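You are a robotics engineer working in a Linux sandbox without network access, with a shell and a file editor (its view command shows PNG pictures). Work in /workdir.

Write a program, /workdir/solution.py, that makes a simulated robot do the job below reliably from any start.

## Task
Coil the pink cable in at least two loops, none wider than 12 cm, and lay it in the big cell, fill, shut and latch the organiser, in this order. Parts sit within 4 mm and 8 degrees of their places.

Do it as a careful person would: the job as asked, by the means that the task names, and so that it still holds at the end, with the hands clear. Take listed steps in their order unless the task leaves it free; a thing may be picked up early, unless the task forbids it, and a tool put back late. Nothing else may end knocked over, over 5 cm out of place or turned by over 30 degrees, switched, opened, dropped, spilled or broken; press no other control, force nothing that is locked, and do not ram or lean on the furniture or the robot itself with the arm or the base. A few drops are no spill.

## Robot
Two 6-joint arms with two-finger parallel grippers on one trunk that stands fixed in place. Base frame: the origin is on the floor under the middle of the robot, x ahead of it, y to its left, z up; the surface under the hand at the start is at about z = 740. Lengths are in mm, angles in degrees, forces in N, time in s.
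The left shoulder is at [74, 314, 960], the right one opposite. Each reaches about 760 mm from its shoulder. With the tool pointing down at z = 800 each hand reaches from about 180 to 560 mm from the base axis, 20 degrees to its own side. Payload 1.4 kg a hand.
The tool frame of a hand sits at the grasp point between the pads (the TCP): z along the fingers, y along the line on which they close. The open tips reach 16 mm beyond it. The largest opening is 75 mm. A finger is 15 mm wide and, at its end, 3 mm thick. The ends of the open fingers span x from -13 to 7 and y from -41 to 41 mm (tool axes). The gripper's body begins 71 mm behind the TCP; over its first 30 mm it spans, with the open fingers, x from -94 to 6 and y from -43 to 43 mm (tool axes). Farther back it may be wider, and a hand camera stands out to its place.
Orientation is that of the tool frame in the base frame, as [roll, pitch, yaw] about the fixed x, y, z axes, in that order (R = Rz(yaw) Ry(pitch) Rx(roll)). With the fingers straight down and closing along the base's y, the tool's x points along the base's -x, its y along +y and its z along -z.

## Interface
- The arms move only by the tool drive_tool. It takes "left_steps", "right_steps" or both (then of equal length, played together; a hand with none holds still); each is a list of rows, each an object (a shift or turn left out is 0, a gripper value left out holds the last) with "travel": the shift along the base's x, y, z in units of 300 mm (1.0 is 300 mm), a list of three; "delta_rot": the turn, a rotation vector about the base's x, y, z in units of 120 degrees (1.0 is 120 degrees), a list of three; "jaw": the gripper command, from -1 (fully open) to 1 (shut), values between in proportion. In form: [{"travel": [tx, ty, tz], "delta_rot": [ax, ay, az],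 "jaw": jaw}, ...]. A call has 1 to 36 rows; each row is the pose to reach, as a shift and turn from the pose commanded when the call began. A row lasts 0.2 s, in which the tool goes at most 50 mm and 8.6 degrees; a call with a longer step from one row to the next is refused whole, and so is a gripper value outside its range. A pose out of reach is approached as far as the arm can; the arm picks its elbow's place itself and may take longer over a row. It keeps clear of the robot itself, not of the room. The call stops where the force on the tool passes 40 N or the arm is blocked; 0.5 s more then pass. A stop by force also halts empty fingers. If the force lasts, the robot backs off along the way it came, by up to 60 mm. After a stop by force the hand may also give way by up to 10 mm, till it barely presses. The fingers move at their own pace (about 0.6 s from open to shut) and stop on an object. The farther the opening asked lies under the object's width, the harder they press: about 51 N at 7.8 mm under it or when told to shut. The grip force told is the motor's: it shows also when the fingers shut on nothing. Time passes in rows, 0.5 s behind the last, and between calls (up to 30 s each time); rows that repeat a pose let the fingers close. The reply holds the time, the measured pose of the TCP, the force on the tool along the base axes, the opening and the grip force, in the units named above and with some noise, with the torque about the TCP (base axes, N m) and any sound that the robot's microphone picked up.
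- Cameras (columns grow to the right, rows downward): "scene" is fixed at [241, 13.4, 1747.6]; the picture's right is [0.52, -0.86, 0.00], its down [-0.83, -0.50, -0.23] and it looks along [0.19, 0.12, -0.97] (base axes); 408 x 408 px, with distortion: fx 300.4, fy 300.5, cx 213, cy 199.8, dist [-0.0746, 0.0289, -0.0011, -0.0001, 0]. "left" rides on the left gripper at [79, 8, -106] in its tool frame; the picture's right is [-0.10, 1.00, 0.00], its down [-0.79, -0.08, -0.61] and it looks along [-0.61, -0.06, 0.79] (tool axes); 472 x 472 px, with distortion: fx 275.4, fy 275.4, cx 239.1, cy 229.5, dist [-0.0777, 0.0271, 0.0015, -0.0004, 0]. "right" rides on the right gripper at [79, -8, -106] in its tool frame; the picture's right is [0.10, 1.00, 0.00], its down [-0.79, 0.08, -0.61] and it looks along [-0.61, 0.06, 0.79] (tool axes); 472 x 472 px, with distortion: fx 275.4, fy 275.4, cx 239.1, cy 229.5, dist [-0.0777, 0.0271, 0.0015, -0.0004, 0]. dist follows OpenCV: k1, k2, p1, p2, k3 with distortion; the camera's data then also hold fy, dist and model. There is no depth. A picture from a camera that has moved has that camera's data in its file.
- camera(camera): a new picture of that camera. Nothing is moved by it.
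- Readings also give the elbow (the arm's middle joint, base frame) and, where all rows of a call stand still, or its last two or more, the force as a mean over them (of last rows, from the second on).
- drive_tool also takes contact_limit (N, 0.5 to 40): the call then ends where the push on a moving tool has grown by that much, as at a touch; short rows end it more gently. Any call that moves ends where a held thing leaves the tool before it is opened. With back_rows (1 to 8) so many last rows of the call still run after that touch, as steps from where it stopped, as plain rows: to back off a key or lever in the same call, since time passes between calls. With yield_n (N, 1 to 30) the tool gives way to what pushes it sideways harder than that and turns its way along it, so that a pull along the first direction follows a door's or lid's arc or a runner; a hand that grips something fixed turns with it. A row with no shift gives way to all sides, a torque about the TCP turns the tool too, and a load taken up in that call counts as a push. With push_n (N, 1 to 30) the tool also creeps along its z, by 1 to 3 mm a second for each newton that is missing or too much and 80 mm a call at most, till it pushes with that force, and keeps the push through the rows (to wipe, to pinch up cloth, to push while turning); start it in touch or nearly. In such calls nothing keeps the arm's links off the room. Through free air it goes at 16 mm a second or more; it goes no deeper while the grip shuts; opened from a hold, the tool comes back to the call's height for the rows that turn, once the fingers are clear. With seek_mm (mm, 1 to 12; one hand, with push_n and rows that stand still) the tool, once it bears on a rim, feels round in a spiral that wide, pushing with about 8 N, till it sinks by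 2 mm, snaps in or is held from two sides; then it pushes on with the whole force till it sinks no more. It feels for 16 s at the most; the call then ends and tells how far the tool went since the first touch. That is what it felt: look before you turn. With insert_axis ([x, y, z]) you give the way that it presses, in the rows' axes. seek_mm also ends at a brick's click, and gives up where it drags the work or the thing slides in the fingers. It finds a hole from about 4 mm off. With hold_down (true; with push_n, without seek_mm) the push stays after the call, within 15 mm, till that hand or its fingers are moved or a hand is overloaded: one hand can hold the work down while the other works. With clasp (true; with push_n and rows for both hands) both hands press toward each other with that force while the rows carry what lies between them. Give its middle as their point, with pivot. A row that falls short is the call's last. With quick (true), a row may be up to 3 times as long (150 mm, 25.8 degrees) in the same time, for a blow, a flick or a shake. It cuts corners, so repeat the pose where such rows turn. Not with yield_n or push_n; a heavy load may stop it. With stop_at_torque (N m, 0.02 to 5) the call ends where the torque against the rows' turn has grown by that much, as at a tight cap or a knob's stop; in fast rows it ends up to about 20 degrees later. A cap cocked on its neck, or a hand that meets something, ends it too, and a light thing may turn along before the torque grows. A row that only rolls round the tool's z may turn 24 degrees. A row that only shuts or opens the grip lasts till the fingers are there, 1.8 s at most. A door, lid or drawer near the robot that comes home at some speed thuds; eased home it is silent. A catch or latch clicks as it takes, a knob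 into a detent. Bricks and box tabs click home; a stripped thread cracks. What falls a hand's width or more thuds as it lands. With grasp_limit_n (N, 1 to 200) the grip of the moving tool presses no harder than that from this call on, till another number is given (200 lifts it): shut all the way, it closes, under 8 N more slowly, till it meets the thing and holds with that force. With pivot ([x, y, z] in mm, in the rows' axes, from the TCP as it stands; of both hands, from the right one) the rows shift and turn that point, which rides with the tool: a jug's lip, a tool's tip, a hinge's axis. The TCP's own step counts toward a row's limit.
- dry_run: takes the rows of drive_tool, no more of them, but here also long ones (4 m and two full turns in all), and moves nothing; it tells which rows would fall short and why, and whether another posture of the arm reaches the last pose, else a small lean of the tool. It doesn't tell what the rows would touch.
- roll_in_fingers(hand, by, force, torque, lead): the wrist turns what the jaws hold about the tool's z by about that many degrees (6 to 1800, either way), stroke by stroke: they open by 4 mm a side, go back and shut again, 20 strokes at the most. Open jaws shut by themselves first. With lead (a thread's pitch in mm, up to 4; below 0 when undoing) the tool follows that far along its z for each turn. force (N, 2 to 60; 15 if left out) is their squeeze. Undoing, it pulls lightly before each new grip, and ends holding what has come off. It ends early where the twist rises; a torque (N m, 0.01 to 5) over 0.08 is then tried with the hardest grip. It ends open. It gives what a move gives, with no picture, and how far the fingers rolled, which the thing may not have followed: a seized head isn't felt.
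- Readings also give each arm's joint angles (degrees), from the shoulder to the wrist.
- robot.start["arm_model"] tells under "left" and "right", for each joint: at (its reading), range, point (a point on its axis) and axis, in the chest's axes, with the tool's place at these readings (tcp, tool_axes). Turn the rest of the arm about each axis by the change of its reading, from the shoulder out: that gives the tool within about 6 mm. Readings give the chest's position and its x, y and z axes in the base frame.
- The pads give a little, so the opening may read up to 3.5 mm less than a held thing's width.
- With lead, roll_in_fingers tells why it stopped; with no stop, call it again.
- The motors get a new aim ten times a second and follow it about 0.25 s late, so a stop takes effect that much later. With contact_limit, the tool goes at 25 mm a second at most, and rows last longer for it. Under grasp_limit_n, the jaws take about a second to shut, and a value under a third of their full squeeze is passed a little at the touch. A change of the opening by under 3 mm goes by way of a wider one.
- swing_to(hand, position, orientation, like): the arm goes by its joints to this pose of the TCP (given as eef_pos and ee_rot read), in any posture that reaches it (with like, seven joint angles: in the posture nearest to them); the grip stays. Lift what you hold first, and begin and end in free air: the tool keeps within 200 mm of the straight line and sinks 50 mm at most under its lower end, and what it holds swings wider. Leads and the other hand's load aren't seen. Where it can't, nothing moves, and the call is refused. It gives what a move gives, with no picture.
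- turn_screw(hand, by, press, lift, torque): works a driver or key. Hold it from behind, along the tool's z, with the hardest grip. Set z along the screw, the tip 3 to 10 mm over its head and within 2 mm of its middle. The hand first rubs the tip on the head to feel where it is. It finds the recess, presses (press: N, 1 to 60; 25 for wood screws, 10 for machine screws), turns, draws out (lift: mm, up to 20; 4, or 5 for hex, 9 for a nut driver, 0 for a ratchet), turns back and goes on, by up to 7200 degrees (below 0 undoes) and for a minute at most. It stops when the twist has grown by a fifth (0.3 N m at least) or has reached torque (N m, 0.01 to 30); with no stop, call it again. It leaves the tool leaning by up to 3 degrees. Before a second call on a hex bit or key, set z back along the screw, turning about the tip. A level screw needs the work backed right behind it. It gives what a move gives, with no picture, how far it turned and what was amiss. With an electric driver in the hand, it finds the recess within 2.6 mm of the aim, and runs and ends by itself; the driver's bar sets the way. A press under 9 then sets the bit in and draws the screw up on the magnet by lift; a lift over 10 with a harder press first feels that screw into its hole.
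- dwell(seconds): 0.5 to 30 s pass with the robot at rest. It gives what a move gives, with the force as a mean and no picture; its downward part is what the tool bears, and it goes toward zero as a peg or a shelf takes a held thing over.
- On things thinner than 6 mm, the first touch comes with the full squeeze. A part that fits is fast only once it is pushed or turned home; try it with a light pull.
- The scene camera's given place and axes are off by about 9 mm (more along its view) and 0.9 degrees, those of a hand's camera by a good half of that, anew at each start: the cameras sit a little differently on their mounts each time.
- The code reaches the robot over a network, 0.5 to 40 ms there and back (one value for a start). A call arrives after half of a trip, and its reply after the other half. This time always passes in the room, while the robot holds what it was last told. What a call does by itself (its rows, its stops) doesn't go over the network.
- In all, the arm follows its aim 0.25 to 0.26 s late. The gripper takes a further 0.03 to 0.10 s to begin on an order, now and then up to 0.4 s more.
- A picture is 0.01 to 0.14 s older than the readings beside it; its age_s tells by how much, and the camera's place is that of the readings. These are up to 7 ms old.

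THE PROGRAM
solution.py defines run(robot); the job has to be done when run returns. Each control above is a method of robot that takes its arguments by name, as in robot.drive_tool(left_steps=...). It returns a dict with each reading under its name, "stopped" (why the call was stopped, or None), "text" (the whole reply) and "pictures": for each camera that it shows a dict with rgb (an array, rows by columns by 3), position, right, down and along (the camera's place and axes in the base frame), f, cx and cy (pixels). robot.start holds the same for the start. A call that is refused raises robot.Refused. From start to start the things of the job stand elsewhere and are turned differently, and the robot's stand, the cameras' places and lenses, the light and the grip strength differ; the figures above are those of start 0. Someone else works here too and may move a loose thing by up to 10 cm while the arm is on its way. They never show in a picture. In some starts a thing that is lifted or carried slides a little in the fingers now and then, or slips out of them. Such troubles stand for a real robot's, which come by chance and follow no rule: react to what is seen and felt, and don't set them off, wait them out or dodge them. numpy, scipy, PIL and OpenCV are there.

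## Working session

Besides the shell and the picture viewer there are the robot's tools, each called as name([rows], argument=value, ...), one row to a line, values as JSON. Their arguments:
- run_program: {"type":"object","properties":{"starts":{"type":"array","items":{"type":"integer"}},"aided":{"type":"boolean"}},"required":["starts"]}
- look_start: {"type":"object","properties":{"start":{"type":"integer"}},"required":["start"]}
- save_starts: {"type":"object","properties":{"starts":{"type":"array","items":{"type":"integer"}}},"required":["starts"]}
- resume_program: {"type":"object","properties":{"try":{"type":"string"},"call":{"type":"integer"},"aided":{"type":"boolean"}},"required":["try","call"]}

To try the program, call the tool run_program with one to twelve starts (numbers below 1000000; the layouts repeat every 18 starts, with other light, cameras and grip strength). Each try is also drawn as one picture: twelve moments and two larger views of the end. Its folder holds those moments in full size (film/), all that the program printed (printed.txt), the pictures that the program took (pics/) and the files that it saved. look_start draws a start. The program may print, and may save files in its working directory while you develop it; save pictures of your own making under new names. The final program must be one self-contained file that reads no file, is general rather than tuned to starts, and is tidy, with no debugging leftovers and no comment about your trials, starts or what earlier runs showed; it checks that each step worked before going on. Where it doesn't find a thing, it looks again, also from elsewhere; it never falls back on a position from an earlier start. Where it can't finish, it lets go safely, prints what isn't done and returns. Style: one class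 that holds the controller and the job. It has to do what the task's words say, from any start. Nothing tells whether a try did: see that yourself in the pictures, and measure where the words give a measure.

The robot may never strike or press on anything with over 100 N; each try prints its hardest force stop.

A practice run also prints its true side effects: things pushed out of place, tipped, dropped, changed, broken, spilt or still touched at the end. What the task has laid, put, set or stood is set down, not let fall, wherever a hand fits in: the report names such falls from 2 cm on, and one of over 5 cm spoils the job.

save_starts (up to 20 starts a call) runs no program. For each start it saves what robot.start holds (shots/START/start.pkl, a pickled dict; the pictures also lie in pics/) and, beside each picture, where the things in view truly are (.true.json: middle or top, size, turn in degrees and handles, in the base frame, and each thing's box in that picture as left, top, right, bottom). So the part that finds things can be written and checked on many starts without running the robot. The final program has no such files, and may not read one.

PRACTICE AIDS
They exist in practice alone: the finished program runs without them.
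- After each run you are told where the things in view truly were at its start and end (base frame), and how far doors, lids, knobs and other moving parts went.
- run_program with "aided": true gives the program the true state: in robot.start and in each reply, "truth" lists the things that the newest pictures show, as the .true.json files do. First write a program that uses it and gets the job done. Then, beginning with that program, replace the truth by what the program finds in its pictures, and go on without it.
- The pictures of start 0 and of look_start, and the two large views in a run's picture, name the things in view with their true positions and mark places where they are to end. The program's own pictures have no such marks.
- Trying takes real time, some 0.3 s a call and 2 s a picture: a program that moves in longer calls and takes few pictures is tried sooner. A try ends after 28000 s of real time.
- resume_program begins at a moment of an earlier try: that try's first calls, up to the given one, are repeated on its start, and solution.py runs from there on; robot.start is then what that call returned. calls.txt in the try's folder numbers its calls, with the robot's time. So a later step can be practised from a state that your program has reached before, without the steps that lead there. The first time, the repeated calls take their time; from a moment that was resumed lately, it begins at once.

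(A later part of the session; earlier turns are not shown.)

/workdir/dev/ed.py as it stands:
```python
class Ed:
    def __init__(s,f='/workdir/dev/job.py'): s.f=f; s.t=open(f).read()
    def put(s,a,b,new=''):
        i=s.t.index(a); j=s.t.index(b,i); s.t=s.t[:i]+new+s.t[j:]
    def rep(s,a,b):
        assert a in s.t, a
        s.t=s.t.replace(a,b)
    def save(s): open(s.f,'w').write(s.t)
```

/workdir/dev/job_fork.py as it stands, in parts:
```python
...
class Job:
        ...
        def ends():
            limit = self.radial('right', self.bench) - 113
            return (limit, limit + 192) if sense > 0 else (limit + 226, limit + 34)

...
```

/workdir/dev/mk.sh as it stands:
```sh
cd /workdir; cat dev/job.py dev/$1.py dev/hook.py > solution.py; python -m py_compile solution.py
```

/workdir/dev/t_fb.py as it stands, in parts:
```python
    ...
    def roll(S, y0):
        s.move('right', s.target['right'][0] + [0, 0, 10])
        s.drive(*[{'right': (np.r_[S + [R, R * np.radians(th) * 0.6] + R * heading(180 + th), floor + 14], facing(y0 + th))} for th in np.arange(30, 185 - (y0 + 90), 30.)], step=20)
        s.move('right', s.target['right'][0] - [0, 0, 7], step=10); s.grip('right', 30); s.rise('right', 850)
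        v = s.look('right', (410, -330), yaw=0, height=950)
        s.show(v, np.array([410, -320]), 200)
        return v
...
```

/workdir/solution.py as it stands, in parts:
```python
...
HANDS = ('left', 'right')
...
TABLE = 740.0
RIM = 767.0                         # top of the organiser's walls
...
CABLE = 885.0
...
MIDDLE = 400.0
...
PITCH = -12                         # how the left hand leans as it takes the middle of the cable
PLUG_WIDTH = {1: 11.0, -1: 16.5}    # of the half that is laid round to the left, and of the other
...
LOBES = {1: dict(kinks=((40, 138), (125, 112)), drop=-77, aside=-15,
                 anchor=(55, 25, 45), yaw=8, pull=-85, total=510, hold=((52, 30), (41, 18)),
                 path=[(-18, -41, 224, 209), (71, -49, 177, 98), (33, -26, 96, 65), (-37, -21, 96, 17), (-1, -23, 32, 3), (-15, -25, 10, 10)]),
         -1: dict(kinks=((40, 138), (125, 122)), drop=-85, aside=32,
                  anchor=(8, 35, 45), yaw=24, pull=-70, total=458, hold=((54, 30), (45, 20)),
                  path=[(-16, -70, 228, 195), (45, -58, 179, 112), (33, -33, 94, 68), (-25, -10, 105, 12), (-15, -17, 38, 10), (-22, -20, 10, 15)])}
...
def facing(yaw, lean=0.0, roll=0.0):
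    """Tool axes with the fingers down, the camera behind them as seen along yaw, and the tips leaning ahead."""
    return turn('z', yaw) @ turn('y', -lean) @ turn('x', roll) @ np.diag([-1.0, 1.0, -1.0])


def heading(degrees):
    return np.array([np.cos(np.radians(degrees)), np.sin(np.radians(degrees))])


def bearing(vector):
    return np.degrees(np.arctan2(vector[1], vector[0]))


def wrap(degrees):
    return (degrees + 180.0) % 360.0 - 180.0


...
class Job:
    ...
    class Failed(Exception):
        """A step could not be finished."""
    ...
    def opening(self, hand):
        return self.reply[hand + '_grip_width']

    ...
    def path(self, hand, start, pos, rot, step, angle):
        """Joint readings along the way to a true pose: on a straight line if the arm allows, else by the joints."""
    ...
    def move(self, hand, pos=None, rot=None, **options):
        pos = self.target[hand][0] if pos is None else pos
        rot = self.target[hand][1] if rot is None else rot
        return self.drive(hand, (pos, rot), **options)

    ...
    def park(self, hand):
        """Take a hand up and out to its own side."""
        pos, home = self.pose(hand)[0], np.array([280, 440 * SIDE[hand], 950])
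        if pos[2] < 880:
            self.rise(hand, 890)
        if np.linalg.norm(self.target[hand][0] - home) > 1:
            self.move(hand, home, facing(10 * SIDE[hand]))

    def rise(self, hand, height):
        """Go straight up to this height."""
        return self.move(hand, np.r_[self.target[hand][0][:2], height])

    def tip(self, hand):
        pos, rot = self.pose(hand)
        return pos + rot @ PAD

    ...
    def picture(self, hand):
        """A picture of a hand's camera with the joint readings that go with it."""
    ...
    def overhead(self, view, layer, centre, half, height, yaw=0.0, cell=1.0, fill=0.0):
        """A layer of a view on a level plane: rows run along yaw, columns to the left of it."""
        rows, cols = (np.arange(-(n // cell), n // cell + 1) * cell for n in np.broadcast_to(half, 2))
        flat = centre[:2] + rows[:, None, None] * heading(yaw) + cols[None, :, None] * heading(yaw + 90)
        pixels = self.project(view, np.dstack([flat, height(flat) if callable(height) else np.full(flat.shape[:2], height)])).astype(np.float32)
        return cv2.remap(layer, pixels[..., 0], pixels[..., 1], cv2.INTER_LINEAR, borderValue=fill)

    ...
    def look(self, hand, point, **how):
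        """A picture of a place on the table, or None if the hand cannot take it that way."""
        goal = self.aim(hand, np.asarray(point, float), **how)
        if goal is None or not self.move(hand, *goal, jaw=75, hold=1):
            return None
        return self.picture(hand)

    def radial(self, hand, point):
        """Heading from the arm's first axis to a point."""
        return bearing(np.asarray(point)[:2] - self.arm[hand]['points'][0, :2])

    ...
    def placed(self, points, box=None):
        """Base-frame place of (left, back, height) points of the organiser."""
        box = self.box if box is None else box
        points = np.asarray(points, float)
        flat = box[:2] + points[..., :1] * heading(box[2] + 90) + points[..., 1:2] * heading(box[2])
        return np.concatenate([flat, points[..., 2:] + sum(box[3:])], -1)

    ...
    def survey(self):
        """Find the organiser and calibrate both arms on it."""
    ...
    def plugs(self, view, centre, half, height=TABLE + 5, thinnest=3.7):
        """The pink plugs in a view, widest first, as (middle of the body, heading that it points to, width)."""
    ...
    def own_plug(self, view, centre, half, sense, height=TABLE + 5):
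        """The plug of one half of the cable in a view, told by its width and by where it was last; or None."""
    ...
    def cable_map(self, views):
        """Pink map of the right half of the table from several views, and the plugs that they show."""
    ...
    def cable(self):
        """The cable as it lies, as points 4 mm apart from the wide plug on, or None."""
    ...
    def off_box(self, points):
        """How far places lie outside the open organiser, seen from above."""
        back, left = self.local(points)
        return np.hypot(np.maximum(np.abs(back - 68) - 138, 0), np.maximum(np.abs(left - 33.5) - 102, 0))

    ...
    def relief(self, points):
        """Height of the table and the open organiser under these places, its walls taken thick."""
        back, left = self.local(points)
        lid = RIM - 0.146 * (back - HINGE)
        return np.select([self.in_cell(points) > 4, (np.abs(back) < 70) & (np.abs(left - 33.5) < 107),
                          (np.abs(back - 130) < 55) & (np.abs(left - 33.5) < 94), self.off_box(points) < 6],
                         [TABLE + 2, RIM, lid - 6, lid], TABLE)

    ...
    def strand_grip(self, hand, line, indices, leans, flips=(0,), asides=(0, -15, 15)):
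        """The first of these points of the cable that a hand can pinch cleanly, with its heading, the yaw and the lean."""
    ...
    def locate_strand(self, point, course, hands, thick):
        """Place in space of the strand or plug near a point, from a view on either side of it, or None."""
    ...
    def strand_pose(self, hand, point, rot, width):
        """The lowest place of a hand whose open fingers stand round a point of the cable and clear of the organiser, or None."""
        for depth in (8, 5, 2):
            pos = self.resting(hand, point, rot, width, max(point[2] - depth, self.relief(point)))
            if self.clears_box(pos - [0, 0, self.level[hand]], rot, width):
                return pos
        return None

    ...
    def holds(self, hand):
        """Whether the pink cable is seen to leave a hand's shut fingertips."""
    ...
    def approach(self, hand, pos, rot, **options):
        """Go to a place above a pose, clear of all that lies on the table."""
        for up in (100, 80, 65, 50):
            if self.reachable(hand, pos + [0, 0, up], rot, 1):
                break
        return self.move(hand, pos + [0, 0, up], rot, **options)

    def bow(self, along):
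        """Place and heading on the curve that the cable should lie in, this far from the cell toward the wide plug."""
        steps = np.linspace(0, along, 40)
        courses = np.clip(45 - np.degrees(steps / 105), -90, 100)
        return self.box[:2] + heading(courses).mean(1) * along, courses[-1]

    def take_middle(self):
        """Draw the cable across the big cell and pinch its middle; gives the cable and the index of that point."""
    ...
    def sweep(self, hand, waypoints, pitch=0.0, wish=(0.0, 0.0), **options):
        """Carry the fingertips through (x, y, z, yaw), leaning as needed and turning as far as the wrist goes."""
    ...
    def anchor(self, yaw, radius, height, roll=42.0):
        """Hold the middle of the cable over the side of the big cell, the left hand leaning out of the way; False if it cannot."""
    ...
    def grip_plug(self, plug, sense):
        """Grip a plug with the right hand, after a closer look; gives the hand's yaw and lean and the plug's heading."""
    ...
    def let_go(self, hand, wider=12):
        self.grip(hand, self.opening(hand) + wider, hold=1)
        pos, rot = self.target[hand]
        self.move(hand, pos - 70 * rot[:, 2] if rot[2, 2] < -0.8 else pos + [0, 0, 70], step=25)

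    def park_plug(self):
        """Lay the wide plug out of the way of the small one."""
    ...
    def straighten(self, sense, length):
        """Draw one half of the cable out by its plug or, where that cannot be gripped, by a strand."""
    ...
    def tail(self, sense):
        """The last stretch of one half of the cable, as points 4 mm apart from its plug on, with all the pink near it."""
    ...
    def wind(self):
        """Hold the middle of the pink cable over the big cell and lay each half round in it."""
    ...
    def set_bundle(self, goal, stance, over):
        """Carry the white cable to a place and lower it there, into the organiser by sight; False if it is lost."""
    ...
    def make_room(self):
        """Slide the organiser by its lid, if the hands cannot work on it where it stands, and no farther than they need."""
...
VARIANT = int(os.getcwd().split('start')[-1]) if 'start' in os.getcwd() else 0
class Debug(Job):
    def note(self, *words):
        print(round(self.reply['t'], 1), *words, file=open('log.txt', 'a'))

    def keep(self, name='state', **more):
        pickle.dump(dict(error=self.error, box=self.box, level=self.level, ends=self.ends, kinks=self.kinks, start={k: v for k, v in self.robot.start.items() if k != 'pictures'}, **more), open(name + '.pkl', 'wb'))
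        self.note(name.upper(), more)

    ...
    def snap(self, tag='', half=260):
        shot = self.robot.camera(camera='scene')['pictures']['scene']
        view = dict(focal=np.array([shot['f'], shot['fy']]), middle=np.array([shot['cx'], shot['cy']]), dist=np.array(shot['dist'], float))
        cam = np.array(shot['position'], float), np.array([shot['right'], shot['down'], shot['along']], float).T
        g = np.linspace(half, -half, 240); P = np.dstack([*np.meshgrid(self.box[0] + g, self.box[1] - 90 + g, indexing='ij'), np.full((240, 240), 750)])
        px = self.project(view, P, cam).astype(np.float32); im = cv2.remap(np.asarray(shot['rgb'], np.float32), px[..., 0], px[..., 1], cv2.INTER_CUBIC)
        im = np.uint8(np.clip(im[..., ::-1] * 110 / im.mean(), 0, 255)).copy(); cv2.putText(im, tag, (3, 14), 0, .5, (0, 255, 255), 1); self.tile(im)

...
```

View /workdir/v/a.png

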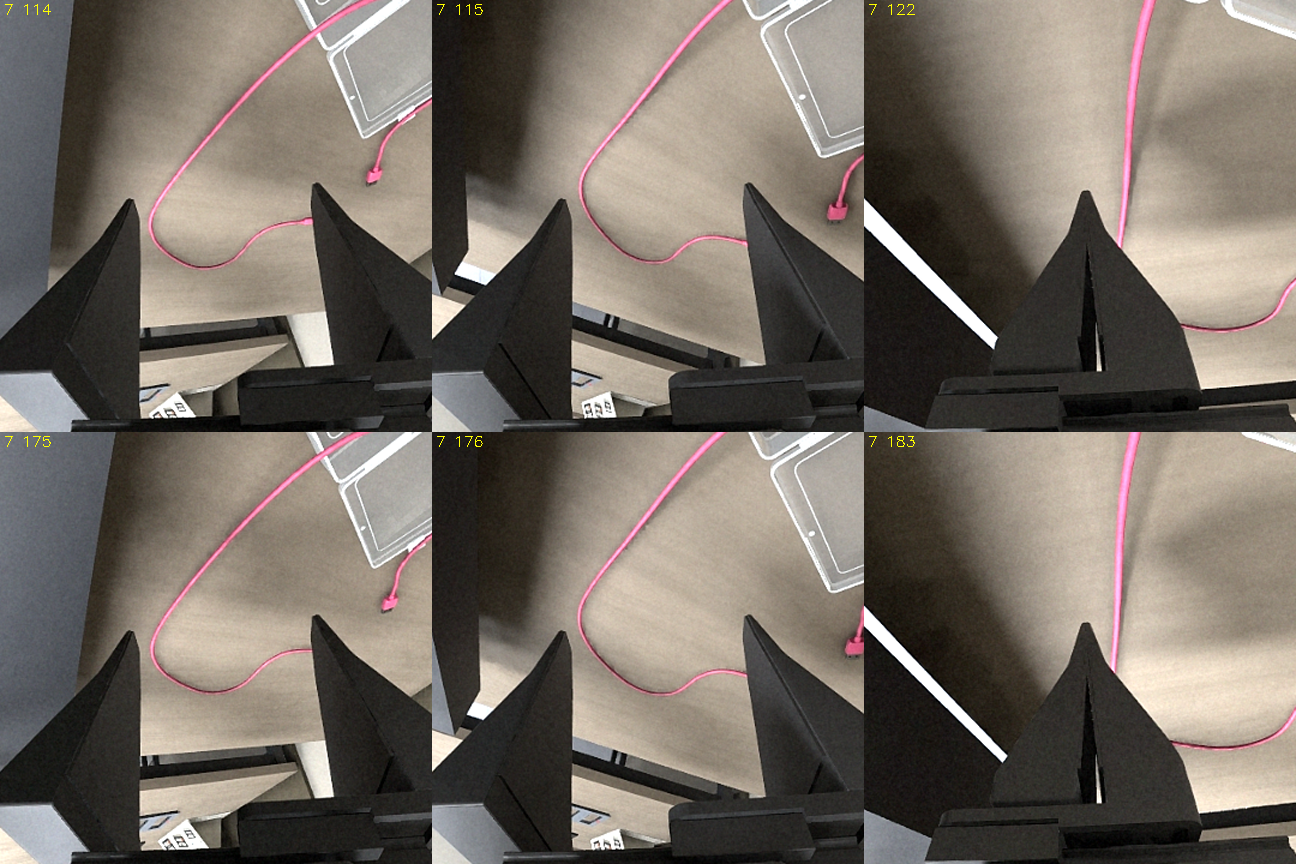

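```bash
cd /workdir; python - <<'E'
import sys; sys.path.insert(0,'dev')
from ed import Ed
e=Ed()
e.put("    def own_plug(","    def cable_map(",'''    def own_plug(self, view, centre, half, sense, height=TABLE + 5, thin=True):
        """The plug of one half of the cable in a view, told by its width and by where it was last; or None."""
        def doubt(plug, side):
            return min(np.linalg.norm(plug[0] - self.ends[side]), 150) / 55 + abs(plug[2] - PLUG_WIDTH[side]) / 2.5
        for thinnest, reach in ((3.7, np.inf), (2.6, 80))[:1 + thin] if view else ():       # on its edge a plug looks thin
            own = [plug for plug in self.plugs(view, centre, half, height, thinnest)
                   if doubt(plug, sense) < doubt(plug, -sense) and np.linalg.norm(plug[0] - self.ends[sense]) < reach]
            if own:
                plug = min(own, key=lambda plug: doubt(plug, sense))
                self.note('own', sense, np.round(plug[0] - self.box[:2]), round(plug[2], 1), round(doubt(plug, sense), 1), round(doubt(plug, -sense), 1))
                self.ends[sense] = plug[0]
                return plug
        return None

    def find_plug(self, sense):
        """The plug of one half of the cable, looked for first where it was last; or None."""
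        places = [self.ends[sense] + place for place in ([0, 0], [70, -30], [-50, -60], [0, 0])]
        places += [self.box[:2] + place for place in ([70, -300], [170, -200], [0, -380], [170, -380], [60, -50])]
        for k, place in enumerate(places):
            view = self.look('right', place, yaw=0.6 * self.radial('right', place) + 35 * (k == 3), lean=10, height=950)
            plug = self.own_plug(view, place, 240, sense, thin=k > 2)
            if plug:
                return plug
        return None

''')
e.rep("""                    line = line[::-1] if whole and ends[0][2] > width + 1.5 else line
""","""                    area = np.sum(line[:, 0] * np.roll(line[:, 1], -1) - line[:, 1] * np.roll(line[:, 0], -1)) / 2
                    line = line[::-1] if whole and ends[0][2] - width - area / 1e4 > 0 else line
                    small = [plug[0] for plug in plugs if np.linalg.norm(plug[0] - line[0]) > 25] or [line[-1]]
                    self.ends = {-1: line[0], 1: min(small, key=lambda end: np.linalg.norm(end - line[-1]))}
""")
e.put("    def pinch_strand(","        if point[2] < floor + 9:",'''    def line_up(self, hand, point, rot, thick):
        """The place of the strand near a point, in a view along the fingers, which its height does not shift sideways."""
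        view, across = self.picture(hand), bearing(rot[:2, 1])
        top = self.overhead(view, view['pink'], point, (4, 24), point[2], across - 90).clip(0, 0.8)
        match = ndi.uniform_filter1d(top.mean(0), thick | 1) - 0.012 * np.abs(np.arange(-24, 25))
        self.note('line up', match.argmax() - 24, round(np.nanmax(match), 2))
        return point + np.r_[(np.nan_to_num(match).argmax() - 24) * heading(across), 0] * (np.nanmax(match) > 0.1)

    def pinch_strand(self, hand, point, rot, thick=3):
        """Pinch the cable at a point in space, on the table or off it; False if there is no room or more is caught."""
        width = 24 + thick
        pos = self.strand_pose(hand, point, rot, width)
        if pos is not None and self.approach(hand, pos, rot, jaw=width, hold=1) and thick < 14:
            point = self.line_up(hand, point, rot, thick)
            pos = self.strand_pose(hand, point, rot, width)
        if pos is None:
            self.note('no room', point)
            return False
        floor = float(self.relief(point))
''')
e.put("    def take_middle(","    def sweep(",'''    def take_middle(self):
        """Draw the cable across the big cell and pinch its middle; gives how far that is from the wide plug."""
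        wanted = int(MIDDLE / 4)
        near = sorted(range(wanted - 70, wanted + 25), key=lambda k: abs(k - wanted))
        misses = 2
        for attempt in range(10):
            line = self.cable()
            if line is None:
                continue
            grip = final = None
            if misses < 2:
                self.park('right')
                grip = final = self.strand_grip('left', line, [k for k in near[:9] if self.off_box(line[k]) < 60], (PITCH,))
                grip = grip or self.strand_grip('left', line, near[:40], (0, -12, 12), (0, 180))
                grip = grip or self.strand_grip('left', line, near, (0, -12, 12, 24), (0, 180))
                self.note('left grip', grip and (4 * (grip[0] - wanted), line[grip[0]] - self.box[:2], np.round(grip[1:])))
            if grip is None:
                misses = 0 if self.fetch(line) else 2
                continue
            k, course, yaw, lean = grip
            flat = self.off_box(line[k]) > (110 if final else 45)
            point = np.r_[line[k], TABLE + 4] if flat else self.locate_strand(line[k], course, HANDS, 3)
            held = point is not None and self.pinch_strand('left', point, facing(yaw, lean))
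            if held:
                self.rise('left', 820)
                held = self.holds('left')
                if held and final:
                    return 4.0 * k
                if held:
                    spot, new = self.bow(4 * (wanted - k))
                    turned = self.radial('left', line[k]) + wrap(yaw - self.radial('left', line[k]))
                    self.sweep('left', [(*line[k], 815, turned), (*(spot + 25 * heading(new + 45)), 830, turned + wrap(new - course)),
                                        (*spot, RIM + 14, turned + wrap(new - course))], lean)
                self.let_go('left', 30)
            misses += not held
            self.park('left')
        raise self.Failed('the middle of the pink cable could not be gripped')

    def fetch(self, line):
        """Draw the cable toward the organiser by its wide plug, and lay that down on the right, clear of the small one."""
        cell, spot, pointing = self.box[:2], self.parking(), bearing(line[0] - line[2])
        if np.linalg.norm(self.ends[1] - spot) < 115:
            self.move_plug(1, spot + [-25, -155], -45)
        grip = self.grip_plug((line[0] + 12 * heading(pointing), pointing, PLUG_WIDTH[-1]), 0)
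        if grip:
            yaw, lean, _ = grip
            self.sweep('right', [(*self.tip('right')[:2], 830, yaw), (*(cell + [20, -60]), 930, 50), (*(cell + [50, 150]), 980, 60),
                                 (*(cell + [120, 100]), 930, 10), (spot[0] + 15, cell[1] - 20, 870, -60),
                                 (*spot, 790, -90), (*spot, TABLE + 7, -90)], lean)
            self.let_go('right')
        return bool(grip)

    def parking(self):
        """Where the wide plug lies out of the way."""
        return np.array([min(self.box[0] + 180, 525), self.box[1] - 200])

''')
e.put("    def park_plug(","    def straighten(",'''    def move_plug(self, sense, spot, pointing):
        """Lay the plug of one half of the cable down at a place."""
        for attempt in range(3):
            plug = self.find_plug(sense)
            grip = plug and self.grip_plug(plug, 0)
            if grip:
                self.ends[sense] = spot
                self.sweep('right', [(*self.tip('right')[:2], 800, grip[0]), (*spot, 800, pointing), (*spot, TABLE + 7, pointing)], grip[1])
                self.let_go('right')
                return

''')
e.put("        line, middle = self.take_middle()","        self.keep(lengths",'''        middle = self.take_middle()
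        lengths = {-1: middle, 1: CABLE - 30 - middle}
        if not self.anchor(*LOBES[1]['anchor']):
            raise self.Failed('the left hand cannot hold the cable over the big cell')
        if min(np.linalg.norm(self.ends[1] - place) for place in (self.ends[-1], self.parking())) < 110:
            self.straighten(1, lengths[1])
        self.move_plug(-1, self.parking(), -85)
''')
e.rep("""        self.anchor(24, (46, 30, 16)[VARIANT % 3], 12, 12)
""","")
# white cable
e.rep("""            if rest[2] < 12 or aside < 0 or self.opening('left') < 11:
                break
            self.move('left', self.target['left'][0] + [0, 0, 38], step=15, hold=1)
        for height in (2, -2) if rest[2] < 12 else ():
""","""            if self.opening('left') < 11:
                return False
            if rest[2] < 12:
                break
            self.move('left', self.target['left'][0] + [0, 0, 38], step=15, hold=1)
        else:
            return self.set_bundle(self.spare_place(self.box[2]), stance, over)
        for height in (2, -2):
""")
e.rep("""    def bundle_plan(""","""    def spare_place(self, yaw):
        \"\"\"A pose on the table, left of the organiser, in which the white cable can be gripped anew.\"\"\"
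        return np.array([330.0, self.placed([215, 0, 0])[1], yaw, 0])

    def bundle_plan(""")
e.rep("""        spot = np.array([330.0, self.placed([215, 0, 0])[1]])
""","")
e.rep("handy = np.r_[spot, self.radial('left', spot) + 90 + aside, 0]","handy = self.spare_place(self.radial('left', self.spare_place(0)) + 90 + aside)")
e.rep("""            self.grip('left', 23, hold=1)
""","""            self.grip('left', min(self.opening('left') + 9, 23), hold=1)
""")
e.save()
E
cat > dev/t_p.py <<'E'

def test(s, robot):
    s.survey()
    s.keep('cal')
    s.make_room()
    def lobe(sense, length):
        s.tail(1); s.snap(); raise s.Failed('stop')
    s.lobe = lobe
    try: s.wind()
    except s.Failed as e: s.note(e)
E
sh dev/mk.sh t_p; python dev/names.py solution.py; cat v6/log1.txt
```

```text
unused drive grip
unused edges across
unused calibrate count
unused calibrate hand
unused own_plug reach
unused clears_box width
unused locate_strand side
unused locate_strand aside
unused settle rot
unused turn_round ahead
unused lay turned
unused test robot
unused lobe sense
unused lobe length
undefined run RESUME
no attr {'heard', '__dict__'}
unused defs {'VARIANT', 'run', '__init__', 'latch', 'release', 'coil', 'raw'}
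Bg median 10.8 10.5 8.9 7.4
Bg cost 5.92 in 33/40 low 32 | r [61. 66. 81.] w [107. 115. 128.] turn [1.35 1.38 1.43] pen 0.0 lim 0.0
    [-8, 51, 24, 37, 19] [[-42, -56, 204, 279], [90, -47, 156, 359], [58, -11, 69, 450], [-39, 1, 89, 499], [-34, 10, 46, 494], [-24, -5, 13, 477]]
Bp median 8.1 12.5 8.0 5.7
Bp cost 6.25 in 34/40 low 34 | r [66. 71. 78.] w [114. 120. 128.] turn [1.26 1.29 1.33] pen 0.0 lim 0.2
    [6, 55, 27, 43, 23] [[9, -45, 220, 286], [78, -10, 170, 425], [69, -10, 70, 460], [-49, -25, 89, 445], [-27, -1, 42, 473], [-18, -25, 12, 519]]
```

```bash
cd /workdir; python - <<'E'
import sys; sys.path.insert(0,'dev')
from ed import Ed
e=Ed()
e.put("        if pos is not None and self.approach(hand, pos, rot, jaw=width, hold=1) and thick < 14:","            point = self.line_up(",'''        if pos is None or not self.approach(hand, pos, rot, jaw=width, hold=1):
            pos = None
        elif thick < 14:
''')
e.save()
E
sh dev/mk.sh t_p
```

```text
(no output)
```

run_program(starts=[0,23,3,7,13,29,51,45,10,14], aided=true)

```text
start 0: the program ran to its end; ended at 146 s after 103 calls; force stops 0; side effects: guest lead is still touched; picture: runs/070_start0/film.png
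truly, at the start (base frame, mm): pink cable middle [443.0, -170.0, 742.0]; big cell top [400.0, 96.0, 742.0], turned -81.0 degrees; guest cable organiser middle [393.0, 128.0, 753.0], turned -81.0 degrees; strapped white cable middle [416.0, 199.0, 752.0], turned -81.0 degrees; strapped white cable middle [454.0, 375.0, 750.0], turned -124.0 degrees; organiser lid middle [524.0, 148.0, 751.0], turned to 188.4 degrees (shut 0.0, open 200.0); wide pink plug middle [600.0, -125.0, 744.0], turned -85.0 degrees
truly, at the end (base frame, mm): pink cable middle [434.0, -6.0, 759.0]; big cell top [404.0, 95.0, 742.0], turned -80.0 degrees; guest cable organiser middle [397.0, 127.0, 753.0], turned -80.0 degrees; strapped white cable middle [417.0, 199.0, 752.0], turned -80.0 degrees; strapped white cable middle [454.0, 375.0, 750.0], turned -124.0 degrees; organiser lid middle [527.0, 150.0, 751.0], turned to 188.4 degrees (shut 0.0, open 200.0); small pink plug middle [531.0, -234.0, 743.0], turned -155.0 degrees; right organiser latch middle [609.0, 108.0, 743.0], turned to 88.1 degrees (shut 0.0, open 110.0); wide pink plug middle [528.0, -83.0, 745.0], turned -156.0 degrees; leaflet middle [792.0, 131.0, 873.0], turned -85.0 degrees
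truly, parts that move: organiser lid turns from 0 (shut) to 200 (open) degrees: 188.4 at the start, 188.4 to 188.4 on the way, 188.4 at the end; right organiser latch turns from 0 (shut) to 110 (open) degrees: 88 at the start, 88 to 88.1 on the way, 88.1 at the end; left organiser latch turns from 0 (shut) to 110 (open) degrees: 88 at the start, 88 to 88.1 on the way, 88.1 at the end

start 23: the program ran to its end; ended at 217 s after 146 calls; force stops 0; side effects: guest lead is still touched; picture: runs/070_start23/film.png
truly, at the start (base frame, mm): pink cable middle [343.0, -236.0, 742.0]; big cell top [258.0, -6.0, 742.0], turned -67.0 degrees; guest cable organiser middle [243.0, 24.0, 753.0], turned -67.0 degrees; strapped white cable middle [248.0, 99.0, 752.0], turned -67.0 degrees; strapped white cable middle [244.0, 220.0, 750.0], turned -149.0 degrees; organiser lid middle [365.0, 75.0, 751.0], turned to 188.4 degrees (shut 0.0, open 200.0); small pink plug middle [509.0, -220.0, 743.0], turned -103.0 degrees; wide pink plug middle [523.0, -162.0, 744.0], turned -103.0 degrees
truly, at the end (base frame, mm): pink cable middle [391.0, -100.0, 755.0]; big cell top [326.0, -2.0, 742.0], turned -67.0 degrees; guest cable organiser middle [312.0, 28.0, 753.0], turned -67.0 degrees; strapped white cable middle [317.0, 102.0, 752.0], turned -67.0 degrees; strapped white cable middle [244.0, 220.0, 750.0], turned -149.0 degrees; organiser lid middle [434.0, 79.0, 751.0], turned to 188.4 degrees (shut 0.0, open 200.0); small pink plug middle [473.0, -330.0, 743.0], turned 168.0 degrees; wide pink plug middle [515.0, -198.0, 744.0], turned -165.0 degrees; right organiser latch middle [523.0, 55.0, 743.0], turned to 88.1 degrees (shut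 0.0, open 110.0); leaflet middle [679.0, 81.0, 873.0], turned -93.0 degrees
truly, parts that move: organiser lid turns from 0 (shut) to 200 (open) degrees: 188.4 at the start, 186.9 to 189.3 on the way, 188.4 at the end; left organiser latch turns from 0 (shut) to 110 (open) degrees: 88 at the start, 88 to 88 on the way, 88 at the end; right organiser latch turns from 0 (shut) to 110 (open) degrees: 88 at the start, 88 to 88.1 on the way, 88.1 at the end

start 3: the program ran to its end; ended at 235 s after 158 calls; force stops 0; side effects: guest lead is still touched; picture: runs/070_start3/film.png
truly, at the start (base frame, mm): pink cable middle [344.0, -246.0, 742.0]; big cell top [265.0, 21.0, 742.0], turned -114.0 degrees; guest cable organiser middle [277.0, 52.0, 753.0], turned -114.0 degrees; strapped white cable middle [335.0, 100.0, 752.0], turned -114.0 degrees; strapped white cable middle [334.0, 297.0, 750.0], turned -69.0 degrees; organiser lid middle [398.0, -2.0, 751.0], turned to 188.4 degrees (shut 0.0, open 200.0); wide pink plug middle [473.0, -145.0, 744.0], turned -63.0 degrees; small pink plug middle [500.0, -199.0, 743.0], turned -63.0 degrees; leaflet middle [677.0, 85.0, 873.0], turned -100.0 degrees
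truly, at the end (base frame, mm): pink cable middle [342.0, -97.0, 755.0]; big cell top [312.0, 17.0, 742.0], turned -104.0 degrees; guest cable organiser middle [318.0, 50.0, 753.0], turned -104.0 degrees; strapped white cable middle [367.0, 106.0, 752.0], turned -104.0 degrees; strapped white cable middle [334.0, 297.0, 750.0], turned -69.0 degrees; organiser lid middle [447.0, 19.0, 751.0], turned to 188.4 degrees (shut 0.0, open 200.0); small pink plug middle [338.0, -375.0, 743.0], turned 147.0 degrees; right organiser latch middle [505.0, -53.0, 743.0], turned to 88.1 degrees (shut 0.0, open 110.0); left organiser latch middle [531.0, 56.0, 743.0], turned to 88.1 degrees (shut 0.0, open 110.0); wide pink plug middle [498.0, -169.0, 746.0], turned -146.0 degrees; leaflet middle [677.0, 85.0, 873.0], turned -100.0 degrees
truly, parts that move: organiser lid turns from 0 (shut) to 200 (open) degrees: 188.4 at the start, 186.4 to 189.1 on the way, 188.4 at the end; left organiser latch turns from 0 (shut) to 110 (open) degrees: 88 at the start, 88 to 88.1 on the way, 88.1 at the end; right organiser latch turns from 0 (shut) to 110 (open) degrees: 88 at the start, 88 to 88.1 on the way, 88.1 at the end

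start 7: the program ran to its end; ended at 218 s after 159 calls; force stops 0; side effects: guest lead is still touched; picture: runs/070_start7/film.png
truly, at the start (base frame, mm): pink cable middle [304.0, -326.0, 742.0]; big cell top [289.0, 10.0, 742.0], turned -118.0 degrees; guest cable organiser middle [303.0, 40.0, 753.0], turned -118.0 degrees; strapped white cable middle [364.0, 83.0, 752.0], turned -118.0 degrees; strapped white cable middle [271.0, 245.0, 750.0], turned -178.0 degrees; organiser lid middle [420.0, -22.0, 751.0], turned to 188.4 degrees (shut 0.0, open 200.0); right organiser latch middle [458.0, -106.0, 743.0], turned to 88.0 degrees (shut 0.0, open 110.0); wide pink plug middle [431.0, -223.0, 744.0], turned -62.0 degrees; small pink plug middle [459.0, -276.0, 743.0], turned -62.0 degrees; left organiser latch middle [511.0, -7.0, 743.0], turned to 88.0 degrees (shut 0.0, open 110.0); leaflet middle [670.0, 129.0, 873.0], turned -79.0 degrees
truly, at the end (base frame, mm): pink cable middle [339.0, -101.0, 757.0]; big cell top [295.0, 7.0, 742.0], turned -119.0 degrees; guest cable organiser middle [309.0, 37.0, 753.0], turned -119.0 degrees; strapped white cable middle [371.0, 80.0, 752.0], turned -119.0 degrees; strapped white cable middle [271.0, 245.0, 750.0], turned -178.0 degrees; organiser lid middle [425.0, -26.0, 751.0], turned to 188.4 degrees (shut 0.0, open 200.0); small pink plug middle [333.0, -384.0, 743.0], turned 144.0 degrees; left organiser latch middle [516.0, -13.0, 743.0], turned to 88.1 degrees (shut 0.0, open 110.0); wide pink plug middle [488.0, -174.0, 744.0], turned -147.0 degrees; leaflet middle [670.0, 129.0, 873.0], turned -79.0 degrees
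truly, parts that move: organiser lid turns from 0 (shut) to 200 (open) degrees: 188.4 at the start, 187.7 to 190.7 on the way, 188.4 at the end; right organiser latch turns from 0 (shut) to 110 (open) degrees: 88 at the start, 88 to 88.1 on the way, 88.1 at the end; left organiser latch turns from 0 (shut) to 110 (open) degrees: 88 at the start, 88 to 88.1 on the way, 88.1 at the end

start 13: the program ran to its end; ended at 178 s after 127 calls; force stops 0; side effects: guest lead is still touched; picture: runs/070_start13/film.png
truly, at the start (base frame, mm): pink cable middle [277.0, -136.0, 742.0]; big cell top [363.0, 90.0, 742.0], turned -100.0 degrees; guest cable organiser middle [366.0, 123.0, 753.0], turned -100.0 degrees; strapped white cable middle [410.0, 183.0, 752.0], turned -100.0 degrees; strapped white cable middle [439.0, 411.0, 750.0], turned 117.0 degrees; small pink plug middle [364.0, -117.0, 743.0], turned -127.0 degrees; wide pink plug middle [401.0, -70.0, 744.0], turned -127.0 degrees; organiser lid middle [497.0, 101.0, 751.0], turned to 188.4 degrees (shut 0.0, open 200.0)
truly, at the end (base frame, mm): pink cable middle [399.0, -5.0, 756.0]; big cell top [363.0, 90.0, 742.0], turned -100.0 degrees; guest cable organiser middle [366.0, 123.0, 753.0], turned -100.0 degrees; strapped white cable middle [410.0, 183.0, 752.0], turned -100.0 degrees; strapped white cable middle [439.0, 411.0, 750.0], turned 117.0 degrees; organiser lid middle [497.0, 101.0, 751.0], turned to 188.4 degrees (shut 0.0, open 200.0); small pink plug middle [373.0, -213.0, 743.0], turned 79.0 degrees; right organiser latch middle [560.0, 33.0, 743.0], turned to 88.1 degrees (shut 0.0, open 110.0); wide pink plug middle [537.0, -103.0, 744.0],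 turned -175.0 degrees; leaflet middle [719.0, 193.0, 873.0], turned -75.0 degrees
truly, parts that move: organiser lid turns from 0 (shut) to 200 (open) degrees: 188.4 at the start, 188.4 to 188.4 on the way, 188.4 at the end; left organiser latch turns from 0 (shut) to 110 (open) degrees: 88 at the start, 88 to 88 on the way, 88 at the end; right organiser latch turns from 0 (shut) to 110 (open) degrees: 88 at the start, 88 to 88.1 on the way, 88.1 at the end

start 29: the program ran to its end; ended at 198 s after 139 calls; force stops 0; side effects: guest lead is still touched; picture: runs/070_start29/film.png
truly, at the start (base frame, mm): pink cable middle [318.0, -271.0, 742.0]; big cell top [419.0, -26.0, 742.0], turned -69.0 degrees; guest cable organiser middle [405.0, 4.0, 753.0], turned -69.0 degrees; strapped white cable middle [413.0, 79.0, 752.0], turned -69.0 degrees; strapped white cable middle [382.0, 204.0, 750.0], turned -165.0 degrees; wide pink plug middle [417.0, -241.0, 744.0], turned -120.0 degrees; small pink plug middle [387.0, -293.0, 743.0], turned -120.0 degrees; organiser lid middle [529.0, 51.0, 751.0], turned to 188.4 degrees (shut 0.0, open 200.0); leaflet middle [721.0, -126.0, 873.0], turned -91.0 degrees
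truly, at the end (base frame, mm): pink cable middle [413.0, -105.0, 757.0]; big cell top [411.0, -27.0, 742.0], turned -69.0 degrees; guest cable organiser middle [398.0, 4.0, 753.0], turned -69.0 degrees; strapped white cable middle [405.0, 78.0, 752.0], turned -70.0 degrees; strapped white cable middle [382.0, 204.0, 750.0], turned -165.0 degrees; organiser lid middle [521.0, 51.0, 751.0], turned to 188.4 degrees (shut 0.0, open 200.0); small pink plug middle [408.0, -276.0, 743.0], turned 136.0 degrees; wide pink plug middle [514.0, -204.0, 744.0], turned -151.0 degrees; leaflet middle [721.0, -126.0, 873.0], turned -91.0 degrees
truly, parts that move: organiser lid turns from 0 (shut) to 200 (open) degrees: 188.4 at the start, 186.6 to 188.4 on the way, 188.4 at the end; right organiser latch turns from 0 (shut) to 110 (open) degrees: 88 at the start, 88 to 93.1 on the way, 91.3 at the end; left organiser latch turns from 0 (shut) to 110 (open) degrees: 88 at the start, 88 to 88 on the way, 88 at the end

start 51: the program ran to its end; ended at 214 s after 144 calls; force stops 0; side effects: guest lead is still touched; picture: runs/070_start51/film.png
truly, at the start (base frame, mm): pink cable middle [292.0, -224.0, 742.0]; big cell top [261.0, 31.0, 742.0], turned -111.0 degrees; guest cable organiser middle [271.0, 63.0, 753.0], turned -111.0 degrees; strapped white cable middle [326.0, 114.0, 752.0], turned -111.0 degrees; strapped white cable middle [340.0, 268.0, 750.0], turned -114.0 degrees; organiser lid middle [394.0, 16.0, 751.0], turned to 188.4 degrees (shut 0.0, open 200.0); leaflet middle [650.0, 174.0, 873.0], turned -87.0 degrees; wide pink plug middle [454.0, -205.0, 744.0], turned -94.0 degrees; small pink plug middle [450.0,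 -265.0, 743.0], turned -94.0 degrees
truly, at the end (base frame, mm): pink cable middle [361.0, -75.0, 755.0]; big cell top [293.0, 24.0, 742.0], turned -111.0 degrees; guest cable organiser middle [303.0, 56.0, 753.0], turned -111.0 degrees; strapped white cable middle [359.0, 107.0, 752.0], turned -111.0 degrees; strapped white cable middle [340.0, 268.0, 750.0], turned -114.0 degrees; organiser lid middle [427.0, 8.0, 751.0], turned to 188.4 degrees (shut 0.0, open 200.0); small pink plug middle [446.0, -297.0, 743.0], turned -170.0 degrees; wide pink plug middle [483.0, -164.0, 745.0], turned -150.0 degrees; left organiser latch middle [515.0, 34.0, 743.0], turned to 88.1 degrees (shut 0.0, open 110.0); leaflet middle [650.0, 174.0, 873.0], turned -87.0 degrees
truly, parts that move: organiser lid turns from 0 (shut) to 200 (open) degrees: 188.4 at the start, 187.1 to 189.7 on the way, 188.4 at the end; right organiser latch turns from 0 (shut) to 110 (open) degrees: 88 at the start, 88 to 88.1 on the way, 88.1 at the end; left organiser latch turns from 0 (shut) to 110 (open) degrees: 88 at the start, 88 to 88.1 on the way, 88.1 at the end

start 45: the program ran to its end; ended at 198 s after 131 calls; force stops 0; side effects: guest lead is still touched; picture: runs/070_start45/film.png
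truly, at the start (base frame, mm): pink cable middle [312.0, -261.0, 742.0]; big cell top [240.0, 100.0, 742.0], turned -124.0 degrees; guest cable organiser middle [258.0, 129.0, 753.0], turned -124.0 degrees; strapped white cable middle [323.0, 166.0, 752.0], turned -124.0 degrees; strapped white cable middle [354.0, 325.0, 750.0], turned 33.0 degrees; right organiser latch middle [396.0, -33.0, 743.0], turned to 88.0 degrees (shut 0.0, open 110.0); organiser lid middle [367.0, 55.0, 751.0], turned to 188.4 degrees (shut 0.0, open 200.0); wide pink plug middle [452.0, -177.0, 744.0], turned -70.0 degrees; small pink plug middle [472.0, -233.0, 743.0], turned -70.0 degrees; leaflet middle [689.0, 101.0, 873.0], turned -90.0 degrees
truly, at the end (base frame, mm): pink cable middle [354.0, 1.0, 756.0]; big cell top [296.0, 99.0, 742.0], turned -124.0 degrees; guest cable organiser middle [313.0, 128.0, 753.0], turned -124.0 degrees; strapped white cable middle [378.0, 164.0, 752.0], turned -125.0 degrees; strapped white cable middle [354.0, 325.0, 750.0], turned 33.0 degrees; organiser lid middle [422.0, 53.0, 751.0], turned to 188.4 degrees (shut 0.0, open 200.0); small pink plug middle [453.0, -216.0, 743.0], turned -174.0 degrees; wide pink plug middle [478.0, -93.0, 745.0], turned -151.0 degrees; right organiser latch middle [451.0, -35.0, 743.0], turned to 88.1 degrees (shut 0.0, open 110.0); left organiser latch middle [514.0, 58.0, 743.0], turned to 88.1 degrees (shut 0.0, open 110.0); leaflet middle [689.0, 101.0, 873.0], turned -90.0 degrees
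truly, parts that move: right organiser latch turns from 0 (shut) to 110 (open) degrees: 88 at the start, 88 to 88.1 on the way, 88.1 at the end; organiser lid turns from 0 (shut) to 200 (open) degrees: 188.4 at the start, 186.7 to 190.4 on the way, 188.4 at the end; left organiser latch turns from 0 (shut) to 110 (open) degrees: 88 at the start, 88 to 88.1 on the way, 88.1 at the end

start 10: the program ran to its end; ended at 180 s after 130 calls; force stops 0; side effects: guest lead is still touched; picture: runs/070_start10/film.png
truly, at the start (base frame, mm): pink cable middle [365.0, -256.0, 742.0]; big cell top [355.0, 145.0, 742.0], turned -67.0 degrees; guest cable organiser middle [340.0, 175.0, 753.0], turned -67.0 degrees; strapped white cable middle [345.0, 250.0, 752.0], turned -67.0 degrees; strapped white cable middle [280.0, 367.0, 750.0], turned 134.0 degrees; organiser lid middle [462.0, 226.0, 751.0], turned to 188.4 degrees (shut 0.0, open 200.0); wide pink plug middle [511.0, -184.0, 744.0], turned -74.0 degrees; small pink plug middle [527.0, -242.0, 743.0], turned -75.0 degrees
truly, at the end (base frame, mm): pink cable middle [405.0, 61.0, 755.0]; big cell top [353.0, 148.0, 742.0], turned -72.0 degrees; guest cable organiser middle [341.0, 179.0, 753.0], turned -72.0 degrees; strapped white cable middle [352.0, 253.0, 752.0], turned -72.0 degrees; strapped white cable middle [280.0, 367.0, 750.0], turned 134.0 degrees; organiser lid middle [467.0, 219.0, 751.0], turned to 188.4 degrees (shut 0.0, open 200.0); small pink plug middle [468.0, -164.0, 743.0], turned -179.0 degrees; wide pink plug middle [532.0, -39.0, 744.0], turned -159.0 degrees
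truly, parts that move: organiser lid turns from 0 (shut) to 200 (open) degrees: 188.4 at the start, 187.3 to 188.7 on the way, 188.4 at the end; left organiser latch turns from 0 (shut) to 110 (open) degrees: 88 at the start, 88 to 88 on the way, 88 at the end; right organiser latch turns from 0 (shut) to 110 (open) degrees: 88 at the start, 88 to 88 on the way, 88 at the end

start 14: the program ran to its end; ended at 275 s after 173 calls; force stops 0; side effects: guest lead is still touched; picture: runs/070_start14/film.png
truly, at the start (base frame, mm): pink cable middle [286.0, -313.0, 742.0]; big cell top [257.0, -89.0, 742.0], turned -94.0 degrees; guest cable organiser middle [257.0, -56.0, 753.0], turned -94.0 degrees; strapped white cable middle [295.0, 8.0, 752.0], turned -94.0 degrees; strapped white cable middle [378.0, 288.0, 750.0], turned 118.0 degrees; wide pink plug middle [380.0, -243.0, 744.0], turned -87.0 degrees; small pink plug middle [384.0, -303.0, 743.0], turned -87.0 degrees; organiser lid middle [389.0, -65.0, 751.0], turned to 188.4 degrees (shut 0.0, open 200.0); leaflet middle [657.0, -172.0, 873.0], turned -100.0 degrees
truly, at the end (base frame, mm): pink cable middle [353.0, -182.0, 758.0]; big cell top [331.0, -57.0, 742.0], turned -126.0 degrees; guest cable organiser middle [349.0, -29.0, 753.0], turned -126.0 degrees; strapped white cable middle [420.0, 8.0, 752.0], turned -127.0 degrees; strapped white cable middle [378.0, 288.0, 750.0], turned 118.0 degrees; small pink plug middle [427.0, -405.0, 743.0], turned 162.0 degrees; organiser lid middle [456.0, -106.0, 751.0], turned to 188.4 degrees (shut 0.0, open 200.0); wide pink plug middle [471.0, -230.0, 746.0], turned -120.0 degrees; right organiser latch middle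 [483.0, -194.0, 743.0], turned to 88.0 degrees (shut 0.0, open 110.0); left organiser latch middle [549.0, -103.0, 743.0], turned to 88.1 degrees (shut 0.0, open 110.0); leaflet middle [657.0, -172.0, 873.0], turned -100.0 degrees
truly, parts that move: organiser lid turns from 0 (shut) to 200 (open) degrees: 188.4 at the start, 187.4 to 190.4 on the way, 188.4 at the end; left organiser latch turns from 0 (shut) to 110 (open) degrees: 88 at the start, 88 to 88.1 on the way, 88.1 at the end; right organiser latch turns from 0 (shut) to 110 (open) degrees: 88 at the start, 87.9 to 88 on the way, 88 at the end
```

```bash
cd /workdir; cat v6/log1.txt | tail -n +7; for s in 14 7; do echo == $s; grep -vE "relocate|^.* own " runs/070_start$s/log.txt | tail -n +3 | cut -c1-130; done; grep -h "line up" runs/070*/log.txt | awk '{printf "%s/%s ",$4,$5}'; python - <<'E'
import cv2,glob,numpy as np
rows=[]
for d in sorted(glob.glob('runs/070_start*')):
    im=cv2.imread(d+'/tiles.png'); t=im[:160,:960].copy(); cv2.putText(t,d.split('start')[1],(3,14),0,.5,(0,255,255),1); rows.append(t)
cv2.imwrite('v/b.png',np.vstack([np.hstack(rows[k:k+2]) for k in range(0,10,2)]))
E
```

```text
WARNING: Nan, Inf or huge value in QACC at DOF 14. The simulation is unstable. Time = 2.8880.

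WARNING: Nan, Inf or huge value in QACC at DOF 69. The simulation is unstable. Time = 2.9360.

Bh median 6.6 3.3 10.7 7.2
Bh cost 6.11 in 33/40 low 33 | r [58. 65. 81.] w [109. 117. 132.] turn [1.37 1.53 1.66] pen 0.0 lim 0.0
    [0, 52, 33, 36, 18] [[-3, -51, 238, 313], [87, -31, 157, 425], [37, -30, 106, 463], [-38, -34, 112, 467], [-26, -6, 31, 494], [-9, 1, 12, 501]]
Bz median 10.9 8.6 9.9 8.2
Bz cost 7.01 in 33/40 low 32 | r [65. 71. 77.] w [115. 121. 127.] turn [1.16 1.24 1.33] pen 0.0 lim 0.0
    [3, 54, 32, 40, 18] [[-2, -42, 235, 316], [82, -33, 165, 444], [35, -8, 71, 424], [-33, -5, 110, 502], [-11, -35, 36, 504], [-20, -23, 10, 526]]
== 14
70.9 room 32 5
92.1 room 0 0
99.9 cable [ 382. -252.] 5 17 1 1
103.5 grip [ 385.6 -307.4  744. ] 5 (4.66674888562395, 0, 4.66674888562395)
110.4 sweep [] (5, 0, 0) (-45, 0, 0)
118.0 grip [ 381.3 -247.7  744. ] 3 (3.443926720682569, 0, 3.443926720682569)
124.8 sweep [] (3, -8, -8) (-90, 0, 0)
145.9 cable [ 482. -283.] -64 18 0 1
147.8 left grip None
164.0 grip [ 482.6 -281.4  744. ] -64 (-64.00737480878188, 0, -64.00737480878188)
172.3 sweep [] (-64, -8, -8) (-90, 0, 0)
195.8 cable [ 491. -260.] -40 17 0 1
197.6 left grip (-76, array([ 71.1, -52.4]), array([ 74.,  59., -12.]))
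207.2 strand right [ 368.8 -143.9] 74 0.6 [ 366.9 -143.3  765.5]
211.2 line up -1 0.58
218.1 holds left 8.0 22 1.3 54.8
218.1 sweep [] (59, -8, 8) (-11, -8, 8)
235.0 no box 7.9964714
235.0 cable [ 478. -294.] -37 17 0 1
236.9 left grip (0, array([ 15.9, -13.5]), array([ 42.,  42., -12.]))
243.4 strand right [ 313.6 -105. ] 42 0.67 [ 313.6 -105.   768. ]
247.2 line up 0 0.67
252.2 holds left 10.8 74 1.3 55.3
257.8 grip [ 494.6 -287.3  744. ] -26 (-26.207893014845734, 24, -26.207893014845734)
265.1 sweep [] (-26, 0, 0) (-85, 0, 0)
270.4 STATE {'lengths': {-1: 400.0, 1: 455.0}}
274.4 stop
== 7
57.7 room 8 0
75.9 room 0 0
83.5 cable [ 428. -249.] 26 16 0 1
87.2 grip [ 454.2 -302.7  744. ] 25 (25.450574938762625, 12, 25.450574938762625)
94.3 sweep [] (25, 0, 0) (-45, 0, 0)
101.5 grip [ 427.8 -247.2  744. ] 25 (25.461205997760377, 0, 25.461205997760377)
108.4 sweep [] (25, -8, -8) (-90, 0, 0)
130.0 cable [ 490. -211.] -57 17 0 1
132.2 left grip (0, array([ -21. , -153.3]), array([ 81., 261.,  12.]))
136.1 line up 4 0.66
142.8 holds left 10.8 87 1.8 55.6
142.8 sweep [] (-99, 0, 0) (-135, 0, 0)
160.1 cable [ 487. -208.] -52 18 0 1
162.2 left grip (0, array([-2.9, 12.9]), array([ 42.,  42., -12.]))
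169.5 strand right [305.9   5.5] 42 0.69 [304.4   6.7 773. ]
172.5 line up 0 0.69
177.3 holds left 8.9 39 1.5 56.0
182.6 grip [ 465.1 -307.6  744. ] -75 (105.47894583469636, 0, 105.47894583469636)
191.7 straighten (105.47894583469636, 0, -74.52105416530362)
191.7 sweep [] (105, 0, 0) (45, 0, 0)
201.0 grip [ 488.6 -208.   744. ] -52 (-52.09653533417005, 0, -52.09653533417005)
208.9 sweep [] (-52, 0, 0) (-85, 0, 0)
213.6 STATE {'lengths': {-1: 400.0, 1: 455.0}}
217.5 stop
3/0.68 1/0.67 0/0.67 3/0.66 0/0.66 -1/0.58 0/0.67 -1/0.77 1/0.74 3/0.58 -1/0.71 3/0.69 1/0.71 3/0.7 0/0.71 12/0.5 2/0.65 4/0.66 0/0.69 
```

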